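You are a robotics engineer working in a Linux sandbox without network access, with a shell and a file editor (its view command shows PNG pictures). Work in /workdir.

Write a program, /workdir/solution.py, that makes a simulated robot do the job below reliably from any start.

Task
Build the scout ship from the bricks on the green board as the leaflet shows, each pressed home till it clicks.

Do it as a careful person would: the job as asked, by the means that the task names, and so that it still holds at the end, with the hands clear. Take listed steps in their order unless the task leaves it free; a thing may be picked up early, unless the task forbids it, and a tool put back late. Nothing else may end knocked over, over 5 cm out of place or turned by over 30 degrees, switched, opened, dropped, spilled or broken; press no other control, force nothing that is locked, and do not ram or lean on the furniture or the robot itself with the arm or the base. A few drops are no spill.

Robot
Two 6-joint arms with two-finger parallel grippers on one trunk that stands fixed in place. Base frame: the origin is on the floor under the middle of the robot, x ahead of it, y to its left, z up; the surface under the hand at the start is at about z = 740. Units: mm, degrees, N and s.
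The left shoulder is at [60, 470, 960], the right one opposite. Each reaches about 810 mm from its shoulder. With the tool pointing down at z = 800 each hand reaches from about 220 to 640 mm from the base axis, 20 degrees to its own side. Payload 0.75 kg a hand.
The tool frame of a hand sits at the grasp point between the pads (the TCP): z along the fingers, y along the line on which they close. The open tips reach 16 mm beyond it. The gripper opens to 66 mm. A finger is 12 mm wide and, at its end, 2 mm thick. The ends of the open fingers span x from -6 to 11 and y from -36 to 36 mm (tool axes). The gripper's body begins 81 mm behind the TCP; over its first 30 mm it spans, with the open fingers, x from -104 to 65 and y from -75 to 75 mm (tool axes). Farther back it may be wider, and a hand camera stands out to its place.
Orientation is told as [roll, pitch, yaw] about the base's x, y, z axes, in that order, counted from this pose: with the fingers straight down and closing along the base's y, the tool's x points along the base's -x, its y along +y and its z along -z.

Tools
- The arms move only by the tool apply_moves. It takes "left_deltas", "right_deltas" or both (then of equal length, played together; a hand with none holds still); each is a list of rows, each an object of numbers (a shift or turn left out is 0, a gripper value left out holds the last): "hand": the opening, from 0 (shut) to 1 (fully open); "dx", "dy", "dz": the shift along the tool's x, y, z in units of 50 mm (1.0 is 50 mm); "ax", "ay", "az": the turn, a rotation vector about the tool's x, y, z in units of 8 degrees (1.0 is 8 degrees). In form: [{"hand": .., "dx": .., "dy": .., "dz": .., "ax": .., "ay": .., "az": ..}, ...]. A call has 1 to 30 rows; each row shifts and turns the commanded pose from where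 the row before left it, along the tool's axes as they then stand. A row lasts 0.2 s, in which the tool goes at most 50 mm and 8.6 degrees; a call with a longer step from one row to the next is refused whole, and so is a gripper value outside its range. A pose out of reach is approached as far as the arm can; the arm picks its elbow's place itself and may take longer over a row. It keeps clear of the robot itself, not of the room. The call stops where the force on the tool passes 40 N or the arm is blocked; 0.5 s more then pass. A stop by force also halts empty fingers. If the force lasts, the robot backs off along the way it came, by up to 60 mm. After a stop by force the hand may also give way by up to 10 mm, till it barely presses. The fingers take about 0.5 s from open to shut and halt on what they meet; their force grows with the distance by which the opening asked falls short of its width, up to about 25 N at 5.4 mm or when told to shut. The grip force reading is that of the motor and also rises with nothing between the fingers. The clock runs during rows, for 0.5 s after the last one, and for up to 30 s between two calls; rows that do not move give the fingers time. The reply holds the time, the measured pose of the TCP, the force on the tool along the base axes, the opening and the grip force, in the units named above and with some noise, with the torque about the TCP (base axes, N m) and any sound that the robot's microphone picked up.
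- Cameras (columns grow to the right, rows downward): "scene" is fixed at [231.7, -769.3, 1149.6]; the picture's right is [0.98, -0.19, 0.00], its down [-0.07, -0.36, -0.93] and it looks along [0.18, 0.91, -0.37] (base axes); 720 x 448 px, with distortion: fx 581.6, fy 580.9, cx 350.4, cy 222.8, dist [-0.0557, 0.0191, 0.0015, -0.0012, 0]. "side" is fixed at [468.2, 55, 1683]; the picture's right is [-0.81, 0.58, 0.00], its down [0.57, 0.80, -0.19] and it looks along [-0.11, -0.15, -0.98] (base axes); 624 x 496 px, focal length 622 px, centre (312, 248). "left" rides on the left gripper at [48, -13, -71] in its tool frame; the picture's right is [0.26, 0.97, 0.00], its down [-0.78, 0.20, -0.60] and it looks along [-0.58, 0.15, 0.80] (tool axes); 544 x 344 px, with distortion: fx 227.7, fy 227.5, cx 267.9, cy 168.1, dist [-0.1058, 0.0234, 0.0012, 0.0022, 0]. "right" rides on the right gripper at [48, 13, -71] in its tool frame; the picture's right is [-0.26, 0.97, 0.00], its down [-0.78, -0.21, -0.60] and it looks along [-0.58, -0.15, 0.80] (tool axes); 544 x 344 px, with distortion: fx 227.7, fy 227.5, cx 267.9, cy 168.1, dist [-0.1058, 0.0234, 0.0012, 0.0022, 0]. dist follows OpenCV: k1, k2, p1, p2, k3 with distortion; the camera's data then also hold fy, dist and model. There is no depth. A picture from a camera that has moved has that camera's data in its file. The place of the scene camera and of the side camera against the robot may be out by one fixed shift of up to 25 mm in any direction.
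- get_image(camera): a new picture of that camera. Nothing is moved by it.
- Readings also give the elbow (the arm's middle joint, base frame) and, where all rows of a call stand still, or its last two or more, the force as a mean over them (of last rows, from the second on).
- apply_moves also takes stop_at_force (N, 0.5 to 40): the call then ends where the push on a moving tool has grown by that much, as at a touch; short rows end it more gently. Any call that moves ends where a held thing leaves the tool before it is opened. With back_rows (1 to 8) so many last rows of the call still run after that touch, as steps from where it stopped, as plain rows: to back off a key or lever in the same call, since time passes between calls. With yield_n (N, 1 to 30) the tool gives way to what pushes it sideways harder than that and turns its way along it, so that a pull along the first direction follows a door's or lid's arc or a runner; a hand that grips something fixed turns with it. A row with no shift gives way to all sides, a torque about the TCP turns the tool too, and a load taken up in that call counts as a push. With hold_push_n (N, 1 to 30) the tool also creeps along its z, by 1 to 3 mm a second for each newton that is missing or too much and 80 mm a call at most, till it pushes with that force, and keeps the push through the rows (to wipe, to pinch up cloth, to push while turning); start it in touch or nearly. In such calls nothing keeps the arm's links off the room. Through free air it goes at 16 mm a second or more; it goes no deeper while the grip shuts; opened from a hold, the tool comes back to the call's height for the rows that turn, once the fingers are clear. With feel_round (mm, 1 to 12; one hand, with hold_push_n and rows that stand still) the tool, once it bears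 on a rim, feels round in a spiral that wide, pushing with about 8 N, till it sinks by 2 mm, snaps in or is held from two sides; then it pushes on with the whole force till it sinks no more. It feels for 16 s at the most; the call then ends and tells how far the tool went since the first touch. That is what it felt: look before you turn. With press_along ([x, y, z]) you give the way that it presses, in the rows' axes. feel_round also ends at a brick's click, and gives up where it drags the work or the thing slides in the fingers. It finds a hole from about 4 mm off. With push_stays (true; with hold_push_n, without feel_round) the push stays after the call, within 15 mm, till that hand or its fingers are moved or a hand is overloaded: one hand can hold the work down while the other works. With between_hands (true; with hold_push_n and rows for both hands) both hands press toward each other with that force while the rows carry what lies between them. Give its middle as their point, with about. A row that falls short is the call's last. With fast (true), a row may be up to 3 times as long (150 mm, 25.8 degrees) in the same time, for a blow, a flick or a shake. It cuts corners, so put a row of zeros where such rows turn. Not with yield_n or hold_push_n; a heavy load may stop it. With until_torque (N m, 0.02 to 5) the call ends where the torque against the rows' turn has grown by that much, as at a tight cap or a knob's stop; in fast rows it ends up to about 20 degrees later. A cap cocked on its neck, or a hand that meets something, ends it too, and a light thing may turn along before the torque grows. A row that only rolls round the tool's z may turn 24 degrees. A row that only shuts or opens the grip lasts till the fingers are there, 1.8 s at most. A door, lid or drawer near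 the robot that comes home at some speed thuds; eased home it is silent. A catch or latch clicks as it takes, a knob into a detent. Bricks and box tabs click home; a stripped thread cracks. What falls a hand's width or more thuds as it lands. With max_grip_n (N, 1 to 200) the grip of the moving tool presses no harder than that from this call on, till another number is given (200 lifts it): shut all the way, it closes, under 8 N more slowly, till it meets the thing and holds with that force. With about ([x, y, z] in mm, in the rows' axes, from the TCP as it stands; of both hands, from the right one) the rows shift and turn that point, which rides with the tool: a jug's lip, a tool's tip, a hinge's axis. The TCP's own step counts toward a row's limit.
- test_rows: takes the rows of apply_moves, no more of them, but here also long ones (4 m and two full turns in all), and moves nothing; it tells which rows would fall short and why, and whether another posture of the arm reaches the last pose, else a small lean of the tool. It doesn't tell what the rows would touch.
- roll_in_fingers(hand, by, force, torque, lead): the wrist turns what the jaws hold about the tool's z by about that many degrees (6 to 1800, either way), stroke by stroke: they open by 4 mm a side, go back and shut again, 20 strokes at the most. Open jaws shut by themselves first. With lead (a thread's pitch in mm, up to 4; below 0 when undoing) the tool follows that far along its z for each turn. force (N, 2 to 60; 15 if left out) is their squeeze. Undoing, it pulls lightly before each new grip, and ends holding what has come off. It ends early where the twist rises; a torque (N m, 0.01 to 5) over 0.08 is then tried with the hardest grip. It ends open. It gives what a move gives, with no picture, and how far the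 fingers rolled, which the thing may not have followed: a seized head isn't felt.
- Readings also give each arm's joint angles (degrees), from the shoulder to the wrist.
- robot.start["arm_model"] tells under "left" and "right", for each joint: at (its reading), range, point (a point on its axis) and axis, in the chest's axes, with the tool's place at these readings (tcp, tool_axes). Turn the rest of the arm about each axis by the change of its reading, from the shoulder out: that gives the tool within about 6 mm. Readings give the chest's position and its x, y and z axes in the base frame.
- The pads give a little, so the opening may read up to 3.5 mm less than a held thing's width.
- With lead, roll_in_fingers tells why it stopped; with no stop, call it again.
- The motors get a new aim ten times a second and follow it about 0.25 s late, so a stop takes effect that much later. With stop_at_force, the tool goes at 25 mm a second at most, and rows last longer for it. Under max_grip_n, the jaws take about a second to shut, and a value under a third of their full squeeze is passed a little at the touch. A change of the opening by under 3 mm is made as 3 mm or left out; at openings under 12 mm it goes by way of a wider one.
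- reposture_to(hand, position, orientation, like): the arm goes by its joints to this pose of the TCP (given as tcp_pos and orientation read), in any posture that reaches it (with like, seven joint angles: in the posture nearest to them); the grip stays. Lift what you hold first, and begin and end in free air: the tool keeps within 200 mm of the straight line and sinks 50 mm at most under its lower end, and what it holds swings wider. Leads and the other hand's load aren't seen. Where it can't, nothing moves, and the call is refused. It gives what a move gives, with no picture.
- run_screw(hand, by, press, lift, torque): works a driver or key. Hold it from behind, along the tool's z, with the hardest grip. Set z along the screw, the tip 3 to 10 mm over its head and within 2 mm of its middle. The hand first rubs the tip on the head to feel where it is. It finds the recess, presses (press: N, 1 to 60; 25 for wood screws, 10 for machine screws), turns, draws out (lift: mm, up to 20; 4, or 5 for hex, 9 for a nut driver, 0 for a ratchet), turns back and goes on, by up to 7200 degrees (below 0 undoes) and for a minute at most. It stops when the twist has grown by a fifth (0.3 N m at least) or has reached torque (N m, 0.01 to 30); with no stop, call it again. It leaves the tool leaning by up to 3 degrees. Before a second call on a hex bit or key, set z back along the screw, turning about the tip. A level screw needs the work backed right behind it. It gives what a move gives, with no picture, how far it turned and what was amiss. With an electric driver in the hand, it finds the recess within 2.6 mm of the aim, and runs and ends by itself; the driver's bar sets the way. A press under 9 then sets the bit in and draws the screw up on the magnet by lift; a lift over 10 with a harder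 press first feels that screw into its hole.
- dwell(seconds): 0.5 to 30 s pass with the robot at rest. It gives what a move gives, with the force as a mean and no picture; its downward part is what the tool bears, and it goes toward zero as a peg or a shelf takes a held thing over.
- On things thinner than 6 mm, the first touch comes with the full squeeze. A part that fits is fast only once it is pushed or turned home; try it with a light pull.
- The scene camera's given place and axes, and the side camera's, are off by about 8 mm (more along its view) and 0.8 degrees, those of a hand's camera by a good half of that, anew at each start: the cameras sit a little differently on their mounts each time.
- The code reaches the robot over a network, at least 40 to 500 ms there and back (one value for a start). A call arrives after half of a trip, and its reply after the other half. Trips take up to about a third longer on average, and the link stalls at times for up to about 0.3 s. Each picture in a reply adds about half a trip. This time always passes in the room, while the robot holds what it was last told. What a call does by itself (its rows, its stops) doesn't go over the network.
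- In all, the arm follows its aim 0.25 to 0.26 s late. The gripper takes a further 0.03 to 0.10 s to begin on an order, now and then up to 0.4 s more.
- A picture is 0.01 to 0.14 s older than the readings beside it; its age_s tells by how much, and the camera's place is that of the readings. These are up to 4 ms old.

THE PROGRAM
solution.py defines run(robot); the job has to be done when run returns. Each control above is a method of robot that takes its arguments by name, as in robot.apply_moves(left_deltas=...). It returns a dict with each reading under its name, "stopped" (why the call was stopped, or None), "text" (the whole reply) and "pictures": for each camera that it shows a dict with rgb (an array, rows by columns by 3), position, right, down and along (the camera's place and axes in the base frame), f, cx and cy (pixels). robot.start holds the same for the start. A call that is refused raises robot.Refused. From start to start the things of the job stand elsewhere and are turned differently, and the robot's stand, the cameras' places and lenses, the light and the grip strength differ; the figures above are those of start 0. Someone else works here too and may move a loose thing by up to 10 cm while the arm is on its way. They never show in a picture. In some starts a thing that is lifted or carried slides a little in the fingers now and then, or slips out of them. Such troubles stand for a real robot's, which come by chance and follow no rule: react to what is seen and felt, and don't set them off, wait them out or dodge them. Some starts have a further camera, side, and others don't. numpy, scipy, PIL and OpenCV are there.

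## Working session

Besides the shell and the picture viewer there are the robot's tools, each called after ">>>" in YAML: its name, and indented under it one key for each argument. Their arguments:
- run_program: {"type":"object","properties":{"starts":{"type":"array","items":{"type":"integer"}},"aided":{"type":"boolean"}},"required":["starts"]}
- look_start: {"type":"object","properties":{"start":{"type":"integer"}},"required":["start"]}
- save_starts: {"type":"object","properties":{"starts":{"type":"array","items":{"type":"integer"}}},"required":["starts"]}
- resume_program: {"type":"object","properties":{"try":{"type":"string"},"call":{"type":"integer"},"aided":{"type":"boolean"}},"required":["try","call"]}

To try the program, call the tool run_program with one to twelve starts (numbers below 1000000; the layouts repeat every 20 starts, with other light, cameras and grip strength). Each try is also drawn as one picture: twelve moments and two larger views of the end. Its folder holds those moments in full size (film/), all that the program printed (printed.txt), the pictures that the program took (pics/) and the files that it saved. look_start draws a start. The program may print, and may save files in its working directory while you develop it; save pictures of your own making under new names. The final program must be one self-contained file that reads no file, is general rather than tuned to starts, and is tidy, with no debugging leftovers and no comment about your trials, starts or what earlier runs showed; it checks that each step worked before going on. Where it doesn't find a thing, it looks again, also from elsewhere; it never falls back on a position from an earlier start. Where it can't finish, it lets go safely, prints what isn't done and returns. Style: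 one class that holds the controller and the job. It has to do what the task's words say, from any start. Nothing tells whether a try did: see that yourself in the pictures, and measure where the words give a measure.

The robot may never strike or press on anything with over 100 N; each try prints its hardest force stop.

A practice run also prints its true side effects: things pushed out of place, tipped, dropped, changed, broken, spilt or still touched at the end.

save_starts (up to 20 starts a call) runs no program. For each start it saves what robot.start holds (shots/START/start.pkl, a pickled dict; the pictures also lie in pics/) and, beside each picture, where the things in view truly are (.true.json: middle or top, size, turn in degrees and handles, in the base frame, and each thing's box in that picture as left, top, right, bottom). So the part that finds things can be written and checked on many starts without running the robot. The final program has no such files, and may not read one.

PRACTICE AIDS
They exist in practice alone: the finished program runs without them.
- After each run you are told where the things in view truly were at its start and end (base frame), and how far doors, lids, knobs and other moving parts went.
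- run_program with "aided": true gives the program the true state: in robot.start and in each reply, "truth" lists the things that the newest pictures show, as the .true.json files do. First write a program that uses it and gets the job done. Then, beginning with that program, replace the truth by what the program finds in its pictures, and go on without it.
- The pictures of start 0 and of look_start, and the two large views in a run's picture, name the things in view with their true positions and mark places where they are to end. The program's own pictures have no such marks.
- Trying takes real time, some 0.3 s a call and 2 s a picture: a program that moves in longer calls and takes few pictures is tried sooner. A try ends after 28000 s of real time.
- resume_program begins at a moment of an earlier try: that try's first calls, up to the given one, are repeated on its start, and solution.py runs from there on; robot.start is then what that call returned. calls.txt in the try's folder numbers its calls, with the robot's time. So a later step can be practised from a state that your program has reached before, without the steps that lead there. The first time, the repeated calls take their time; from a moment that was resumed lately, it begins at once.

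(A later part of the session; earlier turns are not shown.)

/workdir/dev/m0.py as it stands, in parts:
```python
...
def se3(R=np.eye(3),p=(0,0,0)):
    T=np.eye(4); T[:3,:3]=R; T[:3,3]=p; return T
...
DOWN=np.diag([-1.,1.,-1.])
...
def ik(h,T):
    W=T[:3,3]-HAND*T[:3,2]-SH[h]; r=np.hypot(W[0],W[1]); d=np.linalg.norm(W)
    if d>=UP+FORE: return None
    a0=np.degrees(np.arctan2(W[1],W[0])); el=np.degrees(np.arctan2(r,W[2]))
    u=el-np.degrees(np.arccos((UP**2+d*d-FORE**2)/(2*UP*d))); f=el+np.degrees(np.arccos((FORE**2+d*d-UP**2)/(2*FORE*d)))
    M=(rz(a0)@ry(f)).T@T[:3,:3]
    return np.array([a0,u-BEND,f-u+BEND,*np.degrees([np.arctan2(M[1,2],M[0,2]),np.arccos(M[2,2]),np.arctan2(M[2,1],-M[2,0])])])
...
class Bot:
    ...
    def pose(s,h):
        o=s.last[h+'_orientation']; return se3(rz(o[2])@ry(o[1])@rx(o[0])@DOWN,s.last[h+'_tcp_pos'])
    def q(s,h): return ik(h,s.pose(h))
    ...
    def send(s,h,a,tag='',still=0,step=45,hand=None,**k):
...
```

```bash
cd /workdir; cat > dev/e5.py <<'E'
def rpy(R):
    M=R[:3,:3]@DOWN; return [float(np.degrees(x)) for x in(np.arctan2(M[2,1],M[2,2]),-np.arcsin(M[2,0]),np.arctan2(M[1,0],M[0,0]))]
def run(robot):
    np.set_printoptions(precision=2,suppress=True,linewidth=200)
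    f=open('o.txt','w'); P=lambda *a:print(*a,file=f,flush=True)
    b=Bot(robot); h='right'
    T={t['name']:t for t in robot.start['truth']}; B=np.array(T['building board']['centre'])
    b.send('left',ik('left',se3(DOWN,[300,400,1000])))
    G=se3(DOWN,[B[0]+10,B[1]-20,830]); a=ik(h,G); P('goal',a)
    t0=b.last['t']
    try:
        b.last=robot.reposture_to(hand=h,position=[float(x) for x in G[:3,3]],orientation=rpy(G)); P('reposture',b.last['t']-t0,b.q(h)-a,b.last['text'])
    except robot.Refused as e: P('refused',e)
    b.aim[h]=a.copy()
    b.send(h,a,hand=0.,still=3); P('still',b.q(h)-a)
    for amp,n in((1.6,8),):
        sc=np.array([.5,1,1,.5,.5,.5])*amp
        for k in list(range(1,n+1))+list(range(n-1,-n-1,-1))+list(range(-n+1,1)):
            b.send(h,a+sc*k/n); P('ramp',sc[1]*k/n,b.q(h)-a,b.q(h)-b.aim[h],b.last[h+'_contact_force'])
    for i in range(3):
        b.last=robot.dwell(seconds=2); P('dwell',b.q(h)-a)
    b.send(h,a+.7*sc/amp)
    for i in range(3):
        b.last=robot.dwell(seconds=2); P('dwell+',b.q(h)-a)
    for z in list(range(790,739,-3))+list(range(742,791,6)):
        g=ik(h,se3(DOWN,[*G[:2,3],z])); b.send(h,g,still=2); P('z',z,b.pose(h)[:3,3]-[*G[:2,3],0],b.q(h)-g,b.last[h+'_contact_force'],b.last[h+'_moment'],b.last['stopped'])
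    g=ik(h,se3(DOWN,[*G[:2,3],750])); b.send(h,g,stop_at_force=5); P('stop',b.pose(h)[:3,3]-[*G[:2,3],0],b.last['text'])
    b.last=robot.apply_moves(right_deltas=[dict(dz=-.4),dict(dz=0),dict(dz=0)]); P('up20',b.pose(h)[:3,3]-[*G[:2,3],0],b.last[h+'_orientation'])
    b.last=robot.apply_moves(right_deltas=[dict(dz=.3),dict(dz=0),dict(dz=0)]); P('down15',b.pose(h)[:3,3]-[*G[:2,3],0],b.last[h+'_orientation'])
    t0=b.last['t'];b.last=robot.apply_moves(right_deltas=[dict(dz=0)]*15,hold_push_n=15); P('push',b.last['t']-t0,b.pose(h)[:3,3]-[*G[:2,3],0],b.last['text'])
    b.last=robot.dwell(seconds=1); P('dwell',b.pose(h)[:3,3]-[*G[:2,3],0],b.last[h+'_contact_force'])
    b.last=robot.apply_moves(right_deltas=[dict(dz=-.4),dict(dz=0),dict(dz=0)]); P('up20',b.pose(h)[:3,3]-[*G[:2,3],0],b.last[h+'_orientation'])
    b.last=robot.apply_moves(right_deltas=[dict(dz=-.4),dict(dz=0),dict(dz=0)]); P('up20',b.pose(h)[:3,3]-[*G[:2,3],0],b.last[h+'_orientation'])
    G2=se3(DOWN,[*G[:2,3],800]); t0=b.last['t']
    b.last=robot.reposture_to(hand=h,position=[float(x) for x in G2[:3,3]],orientation=rpy(G2)); P('reposture',b.last['t']-t0,b.q(h)-ik(h,G2))
    t0=b.last['t']
    b.last=robot.reposture_to(hand=h,position=[float(x) for x in G2[:3,3]],orientation=rpy(G2)); P('reposture',b.last['t']-t0,b.q(h)-ik(h,G2))
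E
cat dev/m0.py dev/e5.py > solution.py
```

```text
(no output)
```

>>> run_program:
  starts: [0,8]
  aided: true

```text
start 0: the program ran to its end; ended at 91 s after 77 calls; force stops 1, the hardest at 44 N; side effects: none; picture: runs/007_start0/film.png
truly, at the start (base frame, mm): grey base plate middle [361.0, -111.0, 750.0], turned 82.0 degrees; white two-by-four brick middle [393.0, -221.0, 754.0], turned 28.0 degrees; yellow two-by-two brick middle [310.0, 10.0, 748.0], turned 104.0 degrees; orange two-by-two sloped brick middle [352.0, -30.0, 754.0], turned -169.0 degrees; blue two-by-two sloped brick middle [415.0, 157.0, 746.0], turned 103.0 degrees; blue two-by-two sloped brick middle [389.0, -29.0, 754.0], turned 103.0 degrees; white two-by-three brick middle [400.0, 8.0, 754.0], turned -159.0 degrees; black two-by-two sloped brick middle [445.0, -225.0, 754.0], turned 122.0 degrees; red two-by-two sloped brick middle [467.0, -61.0, 754.0], turned 83.0 degrees; purple two-by-two brick middle [356.0, 41.0, 754.0], turned -86.0 degrees; building board middle [430.0, -110.0, 744.0], turned -90.0 degrees; scout ship leaflet middle [708.0, -94.0, 873.0], turned -92.0 degrees
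truly, at the end (base frame, mm): grey base plate middle [363.0, -108.0, 750.0], turned 82.0 degrees; white two-by-four brick middle [395.0, -219.0, 754.0], turned 28.0 degrees; yellow two-by-two brick middle [311.0, 11.0, 748.0], turned 108.0 degrees; orange two-by-two sloped brick middle [354.0, -27.0, 754.0], turned -169.0 degrees; blue two-by-two sloped brick middle [415.0, 157.0, 746.0], turned 103.0 degrees; blue two-by-two sloped brick middle [391.0, -26.0, 754.0], turned 103.0 degrees; white two-by-three brick middle [402.0, 11.0, 754.0], turned -159.0 degrees; black two-by-two sloped brick middle [447.0, -222.0, 754.0], turned 122.0 degrees; red two-by-two sloped brick middle [469.0, -58.0, 754.0], turned 83.0 degrees; building board middle [432.0, -107.0, 744.0], turned -90.0 degrees; purple two-by-two brick middle [358.0, 43.0, 754.0], turned -86.0 degrees; scout ship leaflet middle [708.0, -94.0, 873.0], turned -92.0 degrees
STOP stopped in row 3 (right hand): the force on the tool passed its limit at 44 N (the readings are from after the stop); the commanded pose is now the measured one t_elbow: [252.2, -298.0, 1125.1]
right joints allow a turn about the tool's z of: [130.0, -210.0]
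chest position: [0.1, 0.3, 959.8]
chest axes: [[1.0, 0.0001, 0.0], [-0.0001, 1.0, 0.0], [0.0, 0.0, 1.0]]
stops so far: 1, the hardest at 44 N
stopped in row 3 (right hand): the force on the tool passed its limit at 44 N (the readings are from after the stop); the commanded pose is now the measured one

start 8: the program ran to its end; ended at 92 s after 77 calls; force stops 1, the hardest at 41 N; side effects: none; picture: runs/007_start8/film.png
truly, at the start (base frame, mm): grey base plate middle [331.0, -110.0, 750.0], turned -89.0 degrees; white two-by-four brick middle [393.0, -227.0, 754.0], turned -95.0 degrees; yellow two-by-two brick middle [406.0, 95.0, 750.0], turned 138.0 degrees; orange two-by-two sloped brick middle [441.0, -50.0, 754.0], turned 55.0 degrees; blue two-by-two sloped brick middle [302.0, 160.0, 746.0], turned 72.0 degrees; blue two-by-two sloped brick middle [383.0, -46.0, 754.0], turned -32.0 degrees; white two-by-three brick middle [411.0, -6.0, 754.0], turned -84.0 degrees; black two-by-two sloped brick middle [258.0, -59.0, 748.0], turned 97.0 degrees; red two-by-two sloped brick middle [413.0, -188.0, 754.0], turned 179.0 degrees; building board middle [380.0, -110.0, 744.0], turned -90.0 degrees; purple two-by-two brick middle [306.0, 40.0, 754.0], turned -86.0 degrees; scout ship leaflet middle [638.0, -115.0, 873.0], turned -87.0 degrees
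truly, at the end (base frame, mm): grey base plate middle [331.0, -109.0, 750.0], turned -89.0 degrees; white two-by-four brick middle [394.0, -227.0, 754.0], turned -95.0 degrees; yellow two-by-two brick middle [406.0, 96.0, 750.0], turned 138.0 degrees; orange two-by-two sloped brick middle [442.0, -50.0, 754.0], turned 55.0 degrees; blue two-by-two sloped brick middle [302.0, 160.0, 746.0], turned 72.0 degrees; blue two-by-two sloped brick middle [384.0, -46.0, 754.0], turned -32.0 degrees; white two-by-three brick middle [412.0, -6.0, 754.0], turned -84.0 degrees; black two-by-two sloped brick middle [258.0, -59.0, 748.0], turned 97.0 degrees; red two-by-two sloped brick middle [414.0, -188.0, 754.0], turned 179.0 degrees; building board middle [381.0, -110.0, 744.0], turned -90.0 degrees; purple two-by-two brick middle [307.0, 41.0, 754.0], turned -86.0 degrees; scout ship leaflet middle [638.0, -115.0, 873.0], turned -87.0 degrees
STOP stopped in row 3 (right hand): the force on the tool passed its limit at 41 N (the readings are from after the stop); the commanded pose is now the measured one  [226.0, -298.0, 1151.1]
right joints allow a turn about the tool's z of: [130.0, -220.0]
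chest position: [0.0, -0.0, 960.0]
chest axes: [[1.0, 0.0001, -0.0001], [-0.0001, 1.0, 0.0], [0.0001, 0.0, 1.0]]
stops so far: 1, the hardest at 41 N
stopped in row 3 (right hand): the force on the tool passed its limit at 41 N (the readings are from after the stop); the commanded pose is now the measured one
```

```bash
cd /workdir; cat runs/007_start0/o.txt; cat runs/007_start8/o.txt | grep -v '^[lr]e\|^right\|^chest'
```

```text
goal [41.82 39.51 74.88  0.   65.61 41.82]
reposture 1.4 [-0.07  0.17  1.15  0.01 -0.11  0.12] t: 3.4
left_tcp_pos: [299.6, 401.1, 1001.2]
left_orientation: [-0.4, 0.4, 0.1]
left_contact_force: [0.8, -0.8, 1.4]
left_moment: [0.05, 0.08, -0.04]
left_grip_width: 66.0
left_grasp_force: 0.1
left_joint angles: [15.6, -19.3, 0.0, 121.2, 0.6, 78.5, 15.5]
left_elbow: [18.0, 482.1, 1263.1]
right_tcp_pos: [435.5, -134.8, 823.1]
right_orientation: [-0.8, 0.9, -0.2]
right_contact_force: [-2.3, -2.9, 0.9]
right_moment: [-0.03, 0.07, -0.01]
right_grip_width: 66.0
right_grasp_force: 0.0
right_joint angles: [41.7, 39.6, 0.0, 76.1, 0.1, 65.5, 41.9]
right_elbow: [237.1, -312.1, 1153.1]
chest position: [-0.0, -0.0, 960.2]
chest axes: [[1.0, 0.0, 0.0], [0.0, 1.0, 0.0], [0.0, 0.0, 1.0]]
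still [-0.07  0.64  0.33  0.08  0.31  0.19]
ramp 0.2 [-0.01  0.66  0.54  0.09 -0.06  0.24] [-0.11  0.46  0.34 -0.01 -0.16  0.14] [2.0, 0.8, 0.8]
ramp 0.4 [ 0.01  0.79  0.58  0.22  0.2  -0.09] [-0.19  0.39  0.18  0.02  0.   -0.29] [-2.0, -1.1, 0.2]
ramp 0.6000000000000001 [0.23 0.9  0.8  0.21 0.15 0.23] [-0.07  0.3   0.2  -0.09 -0.15 -0.07] [0.3, 1.0, 0.2]
ramp 0.8 [0.34 1.26 0.84 0.26 0.39 0.31] [-0.06  0.46  0.04 -0.14 -0.01 -0.09] [1.6, -0.3, 0.3]
ramp 1.0 [0.37 1.53 0.85 0.31 0.6  0.4 ] [-0.13  0.53 -0.15 -0.19  0.1  -0.1 ] [-0.1, -0.1, 1.8]
ramp 1.2000000000000002 [0.44 1.62 1.2  0.45 0.6  0.4 ] [-0.16  0.42 -0.   -0.15 -0.   -0.2 ] [-0.1, -0.7, 0.9]
ramp 1.4000000000000001 [0.57 1.76 1.27 0.45 0.67 0.52] [-0.13  0.36 -0.13 -0.25 -0.03 -0.18] [0.9, -0.2, 0.8]
ramp 1.6 [0.59 1.85 1.64 0.74 0.78 0.49] [-0.21  0.25  0.04 -0.06 -0.02 -0.31] [0.6, 0.1, -0.6]
ramp 1.4000000000000001 [0.57 1.86 1.68 0.81 0.81 0.44] [-0.13  0.46  0.28  0.11  0.11 -0.26] [-1.1, -1.8, -0.5]
ramp 1.2000000000000002 [0.58 1.84 1.7  0.66 0.66 0.51] [-0.02  0.64  0.5   0.06  0.06 -0.09] [-0.1, -0.4, 0.5]
ramp 1.0 [0.56 1.84 1.71 0.58 0.44 0.34] [ 0.06  0.84  0.71  0.08 -0.06 -0.16] [0.5, 1.3, -0.5]
ramp 0.8 [0.52 1.87 1.55 0.36 0.34 0.4 ] [ 0.12  1.07  0.75 -0.04 -0.06  0.  ] [0.8, 0.5, 0.1]
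ramp 0.6000000000000001 [0.43 1.81 0.65 0.37 0.74 0.13] [ 0.13  1.21  0.05  0.07  0.44 -0.17] [-0.1, 0.4, -0.9]
ramp 0.4 [0.34 1.85 0.6  0.14 0.52 0.14] [ 0.14  1.45  0.2  -0.06  0.32 -0.06] [0.2, 0.4, -0.8]
ramp 0.2 [ 0.26  1.86  0.56  0.15  0.28 -0.04] [ 0.16  1.66  0.36  0.05  0.18 -0.14] [0.8, -0.5, -0.9]
ramp 0.0 [ 0.08  1.76  0.63  0.15  0.16 -0.21] [ 0.08  1.76  0.63  0.15  0.16 -0.21] [0.7, -0.1, -0.7]
ramp -0.2 [ 0.13  1.78  0.17 -0.14  0.17 -0.14] [ 0.23  1.98  0.37 -0.04  0.27 -0.04] [-0.4, 0.1, -1.1]
ramp -0.4 [-0.02  1.71  0.04 -0.1  -0.2  -0.28] [ 0.18  2.11  0.44  0.1  -0.   -0.08] [1.9, 1.2, -0.9]
ramp -0.6000000000000001 [-0.14  1.66 -0.56 -0.25  0.3  -0.24] [0.16 2.26 0.04 0.05 0.6  0.06] [0.2, 0.8, -1.8]
ramp -0.8 [-0.21  1.47 -0.61 -0.37 -0.03 -0.36] [0.19 2.27 0.19 0.03 0.37 0.04] [2.2, 1.2, -0.8]
ramp -1.0 [-0.34  1.28 -0.7  -0.35 -0.04 -0.4 ] [0.16 2.28 0.3  0.15 0.46 0.1 ] [-0.6, 0.9, -1.7]
ramp -1.2000000000000002 [-0.51  1.15 -0.89 -0.4  -0.07 -0.54] [0.09 2.35 0.31 0.2  0.53 0.06] [0.5, -0.5, -2.2]
ramp -1.4000000000000001 [-0.57  0.77 -0.91 -0.65 -0.54 -0.6 ] [0.13 2.17 0.49 0.05 0.16 0.1 ] [1.9, 1.9, -2.1]
ramp -1.6 [-0.64  0.6  -1.03 -0.77 -0.68 -0.62] [0.16 2.2  0.57 0.03 0.12 0.18] [0.3, 0.8, -1.9]
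ramp -1.4000000000000001 [-0.7   0.63 -1.16 -0.77 -0.58 -0.78] [ 0.    2.03  0.24 -0.07  0.12 -0.08] [1.5, 1.7, -1.6]
ramp -1.2000000000000002 [-0.72  0.61 -1.17 -0.69 -0.62 -0.74] [-0.12  1.81  0.03 -0.09 -0.02 -0.14] [-0.2, 0.7, -1.4]
ramp -1.0 [-0.74  0.6  -0.81 -0.58 -0.4  -0.8 ] [-0.24  1.6   0.19 -0.08  0.1  -0.3 ] [-0.1, -0.5, -1.4]
ramp -0.8 [-0.54  0.57 -0.15 -0.59 -0.89 -0.69] [-0.14  1.37  0.65 -0.19 -0.49 -0.29] [2.8, 1.7, -0.7]
ramp -0.6000000000000001 [-0.47  0.59 -0.05 -0.48 -0.43 -0.67] [-0.17  1.19  0.55 -0.18 -0.13 -0.37] [-0.4, -0.9, -0.7]
ramp -0.4 [-0.37  0.57 -0.02 -0.39 -0.5  -0.1 ] [-0.17  0.97  0.38 -0.19 -0.3   0.1 ] [-0.5, -0.7, -0.5]
ramp -0.2 [-0.3   0.61 -0.02 -0.13  0.18 -0.05] [-0.2   0.81  0.18 -0.03  0.28  0.05] [-2.0, -2.2, -0.2]
ramp 0.0 [-0.22  0.56  0.66 -0.2  -0.52 -0.04] [-0.22  0.56  0.66 -0.2  -0.52 -0.04] [1.2, 0.9, -0.4]
dwell [-0.23  0.58  0.71 -0.13 -0.52 -0.07]
dwell [-0.17  0.59  0.75 -0.21 -0.5   0.02]
dwell [-0.16  0.6   0.78 -0.21 -0.54  0.03]
dwell+ [0.06 1.12 0.81 0.25 0.56 0.13]
dwell+ [0.09 1.22 0.68 0.24 0.73 0.16]
dwell+ [0.1  1.23 0.75 0.24 0.65 0.17]
z 790 [ -1.9  -1.8 786.7] [-0.05  0.32  0.11  0.12  0.29 -0.01] [0.3, -0.2, 1.3] [0.01, 0.02, 0.05] None
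z 787 [ -2.   -1.8 782.7] [-0.04  0.41  0.14  0.12  0.16 -0.  ] [0.3, 1.2, 0.2] [-0.03, 0.08, -0.03] None
z 784 [ -2.3  -2.2 779.2] [-0.05  0.47  0.14  0.11  0.24 -0.01] [-0.3, -0.3, 0.5] [-0.07, 0.07, -0.02] None
z 781 [ -2.2  -2.1 776.5] [-0.05  0.38  0.25  0.12  0.08 -0.01] [-0.4, -0.1, 1.4] [-0.02, 0.09, -0.02] None
z 778 [ -2.5  -2.5 772.9] [-0.06  0.45  0.25  0.11  0.16 -0.02] [0.1, -0.6, 0.3] [0.0, 0.08, 0.0] None
z 775 [ -2.3  -2.4 770.7] [-0.07  0.41  0.15  0.11  0.29 -0.03] [-1.0, -0.1, 1.1] [-0.07, 0.08, -0.01] None
z 772 [ -2.5  -2.5 767. ] [-0.03  0.49  0.14  0.02  0.29  0.05] [0.4, -0.6, 0.6] [-0.06, 0.08, -0.03] None
z 769 [ -2.4  -2.6 764.5] [-0.08  0.4   0.21  0.11  0.24 -0.04] [-1.1, -0.1, 1.9] [-0.09, 0.06, 0.01] None
z 766 [ -2.4  -2.6 763. ] [-0.08  0.24  0.2   0.11  0.42 -0.04] [-0.5, -1.4, 7.4] [-0.03, 0.12, 0.0] None
z 763 [ -2.3  -2.6 762.9] [-0.08 -0.07  0.16  0.11  0.76 -0.05] [-4.4, -3.5, 11.9] [-0.1, 0.08, -0.03] None
z 760 [ -2.2  -2.6 762.8] [-0.09 -0.38  0.13  0.11  1.1  -0.05] [-4.5, -4.4, 14.1] [-0.12, 0.13, -0.02] None
z 757 [ -2.   -2.5 762.7] [-0.07 -0.71  0.15  0.03  1.34  0.01] [-9.0, -7.5, 20.7] [-0.15, 0.17, 0.03] None
z 754 [ -1.9  -2.5 762.6] [-0.08 -1.03  0.14  0.03  1.68  0.  ] [-10.2, -10.0, 23.9] [-0.18, 0.18, 0.0] None
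z 751 [ -1.6  -2.3 762.4] [-0.08 -1.29  0.03  0.03  2.04 -0.  ] [-11.8, -11.2, 28.3] [-0.25, 0.22, -0.02] None
z 748 [ -1.4  -2.2 762.3] [-0.09 -1.68  0.15  0.04  2.17 -0.02] [-14.0, -12.2, 34.2] [-0.27, 0.26, -0.01] None
z 745 [ -1.   -1.  763.1] [-0.   -2.14  0.23 -0.02  2.2   0.11] [0.8, 0.6, 0.3] [0.01, 0.04, -0.04] stopped in row 3 (right hand): the force on the tool passed its limit at 44 N (the readings are from after the stop); the commanded pose is now the measured one
z 742 [ -0.9  -0.9 763. ] [-0.   -2.46  0.21 -0.02  2.53  0.11] [-0.1, 0.1, 4.6] [0.0, 0.11, -0.03] None
z 742 [ -0.9  -0.9 763. ] [ 0.02 -2.51  0.3  -0.1   2.41  0.18] [0.2, 0.2, 5.1] [-0.08, 0.09, 0.01] None
z 748 [ -0.9  -1.  763.1] [-0.01 -1.78  0.17 -0.02  1.89  0.1 ] [3.4, 2.3, 1.0] [0.07, -0.07, -0.01] None
z 754 [ -3.6  -3.2 763.4] [ 0.   -1.16  0.23  0.    2.14 -0.01] [1.5, 1.3, -0.8] [0.01, -0.09, 0.0] None
z 760 [ -4.1  -4.3 767. ] [-0.05 -0.9   0.24 -0.02  2.14 -0.05] [1.4, 2.2, -1.6] [0.04, -0.04, 0.02] None
z 766 [ -4.6  -4.5 772.7] [-0.02 -0.86  0.22 -0.02  2.26 -0.02] [0.8, 1.5, -1.2] [0.02, -0.06, -0.01] None
z 772 [ -5.   -4.8 777.9] [-0.02 -0.76  0.21 -0.03  2.32 -0.01] [0.5, 0.4, -2.9] [0.04, -0.06, 0.03] None
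z 778 [ -5.6  -5.2 783.1] [-0.   -0.7   0.27 -0.04  2.34  0.  ] [0.8, 0.7, -2.2] [0.02, -0.09, 0.01] None
z 784 [ -5.4  -5.2 789. ] [-0.05 -0.7   0.28  0.04  2.25 -0.08] [0.4, 0.6, -2.2] [0.06, -0.09, 0.04] None
z 790 [ -5.6  -5.2 794.4] [-0.03 -0.56  0.16  0.03  2.39 -0.06] [0.2, 0.5, -2.1] [0.02, -0.08, 0.0] None
stop [  0.7   0.1 774.3] t: 79.9
left_tcp_pos: [298.7, 401.7, 1001.6]
left_orientation: [-0.6, 0.2, 0.2]
left_contact_force: [0.2, -0.3, 0.1]
left_moment: [0.03, 0.01, -0.01]
left_grip_width: 66.0
left_grasp_force: 0.1
left_joint angles: [15.5, -19.8, 0.0, 121.5, 0.7, 78.3, 15.5]
left_elbow: [16.0, 481.8, 1261.9]
right_tcp_pos: [440.7, -129.9, 774.3]
right_orientation: [0.1, -0.1, 0.0]
right_contact_force: [-0.3, 0.5, 1.1]
right_moment: [-0.06, 0.02, 0.01]
right_grip_width: 0.0
right_grasp_force: 0.0
right_joint angles: [41.8, 44.9, 0.0, 76.6, 0.0, 58.4, 41.8]
right_elbow: [248.9, -301.1, 1131.1]
right joints allow a turn about the tool's z of: [130.0, -210.0]
chest position: [-0.0, 0.3, 959.8]
chest axes: [[1.0, 0.0, 0.0], [0.0, 1.0, 0.0], [0.0, 0.0, 1.0]]
stops so far: 1, the hardest at 44 N
up20 [ -4.3  -4.1 776.4] [-1.1, 1.2, 0.0]
down15 [ -0.6  -1.1 776.2] [-0.1, 0.1, 0.0]
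push 3.5999999999999943 [  0.7  -0.2 762.8] t: 85.8
left_tcp_pos: [298.7, 401.7, 1001.7]
left_orientation: [-0.7, 0.1, 0.2]
left_contact_force: [-0.2, 0.9, 0.1]
left_mean force: [0.18, -0.09, -0.05]
left_moment: [-0.03, 0.01, 0.03]
left_grip_width: 66.0
left_grasp_force: 0.1
left_joint angles: [15.5, -19.8, 0.0, 121.5, 0.7, 78.3, 15.5]
left_elbow: [16.0, 481.8, 1261.9]
right_tcp_pos: [440.7, -130.2, 762.8]
right_orientation: [0.1, -0.2, -0.1]
right_contact_force: [-3.4, -3.7, 14.1]
right_mean force: [-4.37, -3.92, 13.39]
right_moment: [-0.14, 0.06, 0.04]
right_grip_width: 0.0
right_grasp_force: 0.0
right_joint angles: [41.8, 46.1, 0.0, 76.7, 0.0, 57.0, 41.8]
right_elbow: [251.9, -299.1, 1124.9]
right joints allow a turn about the tool's z of: [130.0, -210.0]
chest position: [-0.3, 0.3, 959.8]
chest axes: [[1.0, 0.0, 0.0003], [0.0, 1.0, 0.0], [-0.0003, 0.0, 1.0]]
stops so far: 1, the hardest at 44 N
dwell [  0.8  -0.1 762.8] [-3.2, -3.1, 15.0]
up20 [ -3.4  -3.5 763.4] [-0.8, 1.0, -0.1]
up20 [ -4.5  -4.3 780.3] [-1.0, 1.2, -0.1]
reposture 0.7999999999999972 [-0.04  1.84  0.6   0.03 -0.32  0.03]
reposture 0.8000000000000114 [-0.04  1.84  0.57  0.03 -0.28  0.02]
goal [45.86 33.08 86.73  0.   60.19 45.86]
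still [ 0.04  0.36  0.22  0.01 -0.02 -0.27]
ramp 0.2 [ 0.03  0.49  0.41  0.02 -0.05  0.21] [-0.07  0.29  0.21 -0.08 -0.15  0.11] [0.1, 0.3, -0.1]
ramp 0.4 [0.08 0.73 0.37 0.03 0.03 0.27] [-0.12  0.33 -0.03 -0.17 -0.17  0.07] [-0.1, -0.6, 0.6]
ramp 0.6000000000000001 [ 0.2   0.88  0.8   0.37 -0.13  0.4 ] [-0.1   0.28  0.2   0.07 -0.43  0.1 ] [0.9, -0.2, 1.8]
ramp 0.8 [ 0.27  0.91  1.39  0.39 -0.19  0.45] [-0.13  0.11  0.59 -0.01 -0.59  0.05] [0.0, -0.2, 1.3]
ramp 1.0 [0.37 1.24 1.22 0.41 0.08 0.63] [-0.13  0.24  0.22 -0.09 -0.42  0.13] [0.4, 0.0, 0.6]
ramp 1.2000000000000002 [0.43 1.49 1.52 0.54 0.58 0.7 ] [-0.17  0.29  0.32 -0.06 -0.02  0.1 ] [0.0, -0.9, 1.4]
ramp 1.4000000000000001 [0.56 1.58 1.77 0.56 0.52 0.81] [-0.14  0.18  0.37 -0.14 -0.18  0.11] [-0.1, 0.3, 0.7]
ramp 1.6 [0.81 1.87 1.73 0.68 0.77 0.97] [ 0.01  0.27  0.13 -0.12 -0.03  0.17] [-0.6, 0.0, 0.9]
ramp 1.4000000000000001 [0.82 1.82 1.85 0.61 0.91 1.01] [ 0.12  0.42  0.45 -0.09  0.21  0.31] [-1.1, -1.4, 0.7]
ramp 1.2000000000000002 [0.78 1.89 1.75 0.59 0.66 0.99] [ 0.18  0.69  0.55 -0.01  0.06  0.39] [0.2, -0.9, 0.7]
ramp 1.0 [0.78 1.89 1.71 0.51 0.62 1.04] [0.28 0.89 0.71 0.01 0.12 0.54] [-1.3, -1.1, 0.5]
ramp 0.8 [0.61 1.89 1.33 0.51 0.52 0.28] [ 0.21  1.09  0.53  0.11  0.12 -0.12] [-0.1, 0.0, -0.4]
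ramp 0.6000000000000001 [ 0.39  1.86  1.28  0.48  0.32 -0.01] [ 0.09  1.26  0.68  0.18  0.02 -0.31] [-0.1, 0.5, -1.2]
ramp 0.4 [0.39 1.84 1.14 0.23 0.27 0.03] [ 0.19  1.44  0.74  0.03  0.07 -0.17] [0.0, 0.3, -1.3]
ramp 0.2 [ 0.42  1.86  0.57 -0.09  0.4   0.43] [ 0.32  1.66  0.37 -0.19  0.3   0.33] [0.6, 1.0, -0.3]
ramp 0.0 [ 0.33  1.83  0.41 -0.12  0.03  0.17] [ 0.33  1.83  0.41 -0.12  0.03  0.17] [2.2, 1.4, -0.8]
ramp -0.2 [ 0.14  1.79  0.07 -0.13  0.26 -0.01] [ 0.24  1.99  0.27 -0.03  0.36  0.09] [0.1, 1.3, -0.7]
ramp -0.4 [-0.02  1.66  0.01 -0.14  0.17 -0.16] [0.18 2.06 0.41 0.06 0.37 0.04] [0.0, 1.2, -0.5]
ramp -0.6000000000000001 [-0.16  1.58 -0.23 -0.15  0.2  -0.29] [0.14 2.18 0.37 0.15 0.5  0.01] [0.5, 1.3, -2.1]
ramp -0.8 [-0.12  1.05 -0.22 -0.41 -0.34 -0.31] [ 0.28  1.85  0.58 -0.01  0.06  0.09] [0.9, 2.4, -1.7]
ramp -1.0 [-0.36  0.83 -0.34 -0.33 -0.34 -0.5 ] [0.14 1.83 0.66 0.17 0.16 0.  ] [0.4, 1.5, -1.8]
ramp -1.2000000000000002 [-0.45  0.77 -0.91 -0.33 -0.28 -0.59] [0.15 1.97 0.29 0.27 0.32 0.01] [0.3, 0.7, -1.9]
ramp -1.4000000000000001 [-0.57  0.55 -1.06 -0.33 -0.19 -0.71] [ 0.13  1.95  0.34  0.37  0.51 -0.01] [0.1, 0.0, -1.9]
ramp -1.6 [-0.58  0.39 -1.11 -0.81 -0.41 -0.68] [ 0.22  1.99  0.49 -0.01  0.39  0.12] [0.2, 0.7, -1.9]
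ramp -1.4000000000000001 [-0.59  0.41 -1.24 -0.81 -0.3  -0.59] [ 0.11  1.81  0.16 -0.11  0.4   0.11] [-0.2, 1.7, -1.2]
ramp -1.2000000000000002 [-0.58  0.37 -1.12 -0.65 -0.24 -0.66] [ 0.02  1.57  0.08 -0.05  0.36 -0.06] [0.3, -0.7, -0.4]
ramp -1.0 [-0.57  0.3  -0.7  -0.57 -0.52 -0.69] [-0.07  1.3   0.3  -0.07 -0.02 -0.19] [1.9, 2.2, -0.6]
ramp -0.8 [-0.58  0.28 -0.51 -0.49 -0.48 -0.64] [-0.18  1.08  0.29 -0.09 -0.08 -0.24] [0.7, 0.4, -0.9]
ramp -0.6000000000000001 [-0.37  0.26 -0.3  -0.49 -0.53 -0.42] [-0.07  0.86  0.3  -0.19 -0.23 -0.12] [1.8, 1.2, 0.0]
ramp -0.4 [-0.32  0.27 -0.25 -0.41 -0.23 -0.42] [-0.12  0.67  0.15 -0.21 -0.03 -0.22] [0.7, 0.9, -0.1]
ramp -0.2 [-0.26  0.32 -0.17 -0.33 -0.15 -0.39] [-0.16  0.52  0.03 -0.23 -0.05 -0.29] [1.1, 0.4, 0.5]
ramp 0.0 [-0.09  0.29  0.15 -0.24 -0.23  0.33] [-0.09  0.29  0.15 -0.24 -0.23  0.33] [0.5, -0.5, 0.6]
dwell [-0.01  0.32  0.19 -0.24 -0.15  0.41]
dwell [ 0.03  0.35  0.24 -0.32 -0.16  0.39]
dwell [ 0.02  0.45  0.18 -0.31 -0.05  0.38]
dwell+ [ 0.11  0.97  1.07  0.38 -0.07  0.3 ]
dwell+ [ 0.17  1.01  1.11  0.3  -0.08  0.39]
dwell+ [ 0.17  1.01  1.18  0.39 -0.08  0.35]
z 790 [ -2.3  -1.4 785.9] [ 0.14  0.44  0.11 -0.16  0.16 -0.07] [0.3, 0.2, 0.0] [-0.07, 0.11, 0.01] None
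z 787 [ -2.2  -1.3 784.6] [ 0.14  0.2   0.19 -0.17  0.18 -0.07] [0.1, 0.9, 1.2] [-0.03, 0.07, 0.05] None
z 784 [ -2.7  -1.8 780.6] [ 0.17  0.32  0.19 -0.25  0.28  0.01] [-0.9, 0.0, 1.8] [-0.05, 0.06, -0.02] None
z 781 [ -2.9  -2.2 777.5] [ 0.12  0.31  0.24 -0.16  0.31  0.01] [-0.9, -0.6, 1.5] [-0.05, 0.07, -0.03] None
z 778 [ -2.4  -1.7 774.7] [ 0.12  0.32  0.16 -0.16  0.23  0.02] [0.0, 0.3, 1.0] [-0.08, 0.08, -0.04] None
z 775 [ -2.2  -1.9 771.5] [ 0.09  0.35  0.16 -0.17  0.21 -0.01] [-0.6, -0.6, 0.8] [-0.06, 0.1, 0.0] None
z 772 [ -2.4  -1.8 767.9] [ 0.14  0.45  0.1  -0.25  0.23  0.09] [-0.4, -1.0, 1.6] [-0.04, 0.07, 0.0] None
z 769 [ -2.5  -1.7 765.1] [ 0.13  0.39  0.17 -0.17  0.15  0.03] [0.3, 0.3, 0.6] [-0.05, 0.04, 0.01] None
z 766 [ -2.1  -1.4 763.6] [ 0.12  0.21  0.16 -0.17  0.2   0.03] [-0.2, 1.3, 5.5] [-0.04, 0.03, -0.02] None
z 763 [ -2.   -1.4 763.5] [ 0.14 -0.16  0.2  -0.26  0.46  0.1 ] [-2.4, -2.7, 13.7] [-0.12, 0.12, 0.01] None
z 760 [ -1.9  -1.3 763.5] [ 0.14 -0.5   0.15 -0.26  0.84  0.1 ] [-3.2, -4.4, 17.0] [-0.12, 0.1, -0.04] None
z 757 [ -1.8  -1.2 763.5] [ 0.11 -0.88  0.19 -0.17  1.12  0.02] [-6.0, -7.1, 21.9] [-0.18, 0.12, -0.02] None
z 754 [ -1.7  -1.1 763.4] [ 0.14 -1.25  0.23 -0.26  1.38  0.11] [-9.0, -9.4, 27.1] [-0.19, 0.16, -0.02] None
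z 751 [ -1.6  -1.  763.4] [ 0.14 -1.6   0.2  -0.26  1.75  0.11] [-11.5, -12.0, 31.6] [-0.21, 0.23, -0.01] None
z 748 [ -1.6   0.1 763.9] [ 0.24 -1.99  0.13 -0.27  2.07  0.2 ] [-0.7, -1.3, -0.1] [0.07, -0.05, 0.01] stopped in row 3 (right hand): the force on the tool passed its limit at 41 N (the readings are from after the stop); the commanded pose is now the measured one
z 745 [ -1.5   0.1 763.8] [ 0.2  -2.38  0.21 -0.18  2.31  0.11] [-0.6, -0.2, 0.6] [-0.06, 0.04, 0.02] None
z 742 [ -1.3   0.4 763.6] [ 0.24 -2.72  0.21 -0.27  2.58  0.2 ] [-3.4, -2.8, 7.2] [-0.07, 0.05, -0.02] None
z 742 [ -1.3   0.4 763.5] [ 0.24 -2.7   0.21 -0.27  2.57  0.2 ] [-3.6, -4.0, 9.1] [-0.07, 0.05, 0.02] None
z 748 [ -1.4   0.2 763.7] [ 0.2  -1.97  0.14 -0.18  1.97  0.11] [-0.2, -0.5, 0.8] [0.05, -0.13, -0.02] None
z 754 [ -3.3  -2.  763.9] [ 0.17 -1.24  0.09 -0.16  2.14  0.07] [0.7, 0.1, -0.9] [0.04, -0.04, 0.04] None
z 760 [ -4.1  -2.9 765.9] [ 0.19 -0.74  0.06 -0.24  2.02  0.13] [0.7, 0.9, -2.2] [0.08, -0.07, 0.0] None
z 766 [ -4.4  -3.  771.2] [ 0.18 -0.65  0.06 -0.15  2.01  0.06] [1.1, 1.4, -2.1] [0.05, -0.08, 0.0] None
z 772 [ -4.7  -3.4 777.6] [ 0.2  -0.72  0.11 -0.23  2.1   0.13] [0.6, 0.7, -1.5] [0.07, -0.09, -0.06] None
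z 778 [ -4.5  -3.3 783.8] [ 0.2  -0.78  0.17 -0.23  1.96  0.12] [1.3, 1.5, -1.6] [0.1, -0.09, -0.01] None
z 784 [ -4.8  -3.8 789. ] [ 0.18 -0.61  0.04 -0.23  2.21  0.1 ] [1.1, 0.6, -1.9] [0.09, -0.09, -0.01] None
z 790 [ -4.7  -3.7 794.9] [ 0.18 -0.65  0.13 -0.23  2.01  0.1 ] [0.2, 1.0, -1.5] [0.08, -0.05, -0.01] None
stop [ -0.3   1.2 771.1] t: 80.8
stops so far: 1, the hardest at 41 N
up20 [ -4.   -2.6 777.3] [-1.0, 0.7, 0.2]
down15 [ -0.9   0.6 775.6] [-0.1, -0.2, 0.2]
push 3.5999999999999943 [ -0.4   1.2 763.5] t: 86.8
stops so far: 1, the hardest at 41 N
dwell [ -0.3   1.3 763.5] [-6.7, -6.4, 15.7]
up20 [ -3.   -1.7 763.7] [-0.8, 0.6, 0.2]
up20 [ -4.   -3.2 782.2] [-1.1, 0.8, 0.2]
```

```bash
cd /workdir; cat > dev/e6.py <<'E'
def rpy(R):
    M=R[:3,:3]@DOWN; return [float(np.degrees(x)) for x in(np.arctan2(M[2,1],M[2,2]),-np.arcsin(M[2,0]),np.arctan2(M[1,0],M[0,0]))]
def run(robot):
    np.set_printoptions(precision=2,suppress=True,linewidth=200)
    f=open('o.txt','w'); P=lambda *a:print(*a,file=f,flush=True)
    b=Bot(robot); h='right'
    T={t['name']:t for t in robot.start['truth']}; B=np.array(T['building board']['centre'])
    b.send('left',ik('left',se3(DOWN,[300,400,1000])))
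    G=se3(DOWN,[B[0]+10,B[1]-20,830]); a=ik(h,G); P('goal',a)
    b.last=robot.reposture_to(hand=h,position=[float(x) for x in G[:3,3]],orientation=rpy(G))
    b.aim[h]=a.copy(); b.send(h,a,still=3)
    for j in(2,4,3,0):
        for k in list(range(1,9))+list(range(7,-1,-1)):
            g=a.copy(); g[j]+=k*.1; b.send(h,g); P('j',j,k,b.q(h)-a,b.pose(h)[:3,3]-G[:3,3],b.last[h+'_joint angles'],b.last[h+'_contact_force'])
    for k in range(8):
        b.send(h,a); P('zero',b.q(h)-a,b.pose(h)[:3,3]-G[:3,3],b.last[h+'_joint angles'],b.last[h+'_contact_force'])
    for ax in(0,1):
      for k in list(range(1,9))+list(range(7,-1,-1)):
        X=G.copy(); X[ax,3]+=k*.6; g=ik(h,X); b.send(h,g); P('ax',ax,k,b.q(h)-g,b.pose(h)[:3,3]-G[:3,3],b.last[h+'_contact_force'])
E
cat dev/m0.py dev/e6.py > solution.py
```

```text
(no output)
```

>>> run_program:
  starts: [0]
  aided: true

```text
start 0: the program ran to its end; ended at 88 s after 107 calls; force stops 0; side effects: none; picture: runs/008_start0/film.png
truly, at the start (base frame, mm): grey base plate middle [361.0, -111.0, 750.0], turned 82.0 degrees; white two-by-four brick middle [393.0, -221.0, 754.0], turned 28.0 degrees; yellow two-by-two brick middle [310.0, 10.0, 748.0], turned 104.0 degrees; orange two-by-two sloped brick middle [352.0, -30.0, 754.0], turned -169.0 degrees; blue two-by-two sloped brick middle [415.0, 157.0, 746.0], turned 103.0 degrees; blue two-by-two sloped brick middle [389.0, -29.0, 754.0], turned 103.0 degrees; white two-by-three brick middle [400.0, 8.0, 754.0], turned -159.0 degrees; black two-by-two sloped brick middle [445.0, -225.0, 754.0], turned 122.0 degrees; red two-by-two sloped brick middle [467.0, -61.0, 754.0], turned 83.0 degrees; purple two-by-two brick middle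 [356.0, 41.0, 754.0], turned -86.0 degrees; building board middle [430.0, -110.0, 744.0], turned -90.0 degrees; scout ship leaflet middle [708.0, -94.0, 873.0], turned -92.0 degrees
truly, at the end (base frame, mm): grey base plate middle [361.0, -111.0, 750.0], turned 82.0 degrees; white two-by-four brick middle [393.0, -221.0, 754.0], turned 28.0 degrees; yellow two-by-two brick middle [310.0, 10.0, 748.0], turned 104.0 degrees; orange two-by-two sloped brick middle [352.0, -30.0, 754.0], turned -169.0 degrees; blue two-by-two sloped brick middle [415.0, 157.0, 746.0], turned 103.0 degrees; blue two-by-two sloped brick middle [389.0, -29.0, 754.0], turned 103.0 degrees; white two-by-three brick middle [400.0, 8.0, 754.0], turned -159.0 degrees; black two-by-two sloped brick middle [445.0, -225.0, 754.0], turned 122.0 degrees; red two-by-two sloped brick middle [467.0, -61.0, 754.0], turned 83.0 degrees; building board middle [430.0, -110.0, 744.0], turned -90.0 degrees; purple two-by-two brick middle [356.0, 41.0, 754.0], turned -86.0 degrees; scout ship leaflet middle [708.0, -94.0, 873.0], turned -92.0 degrees
```

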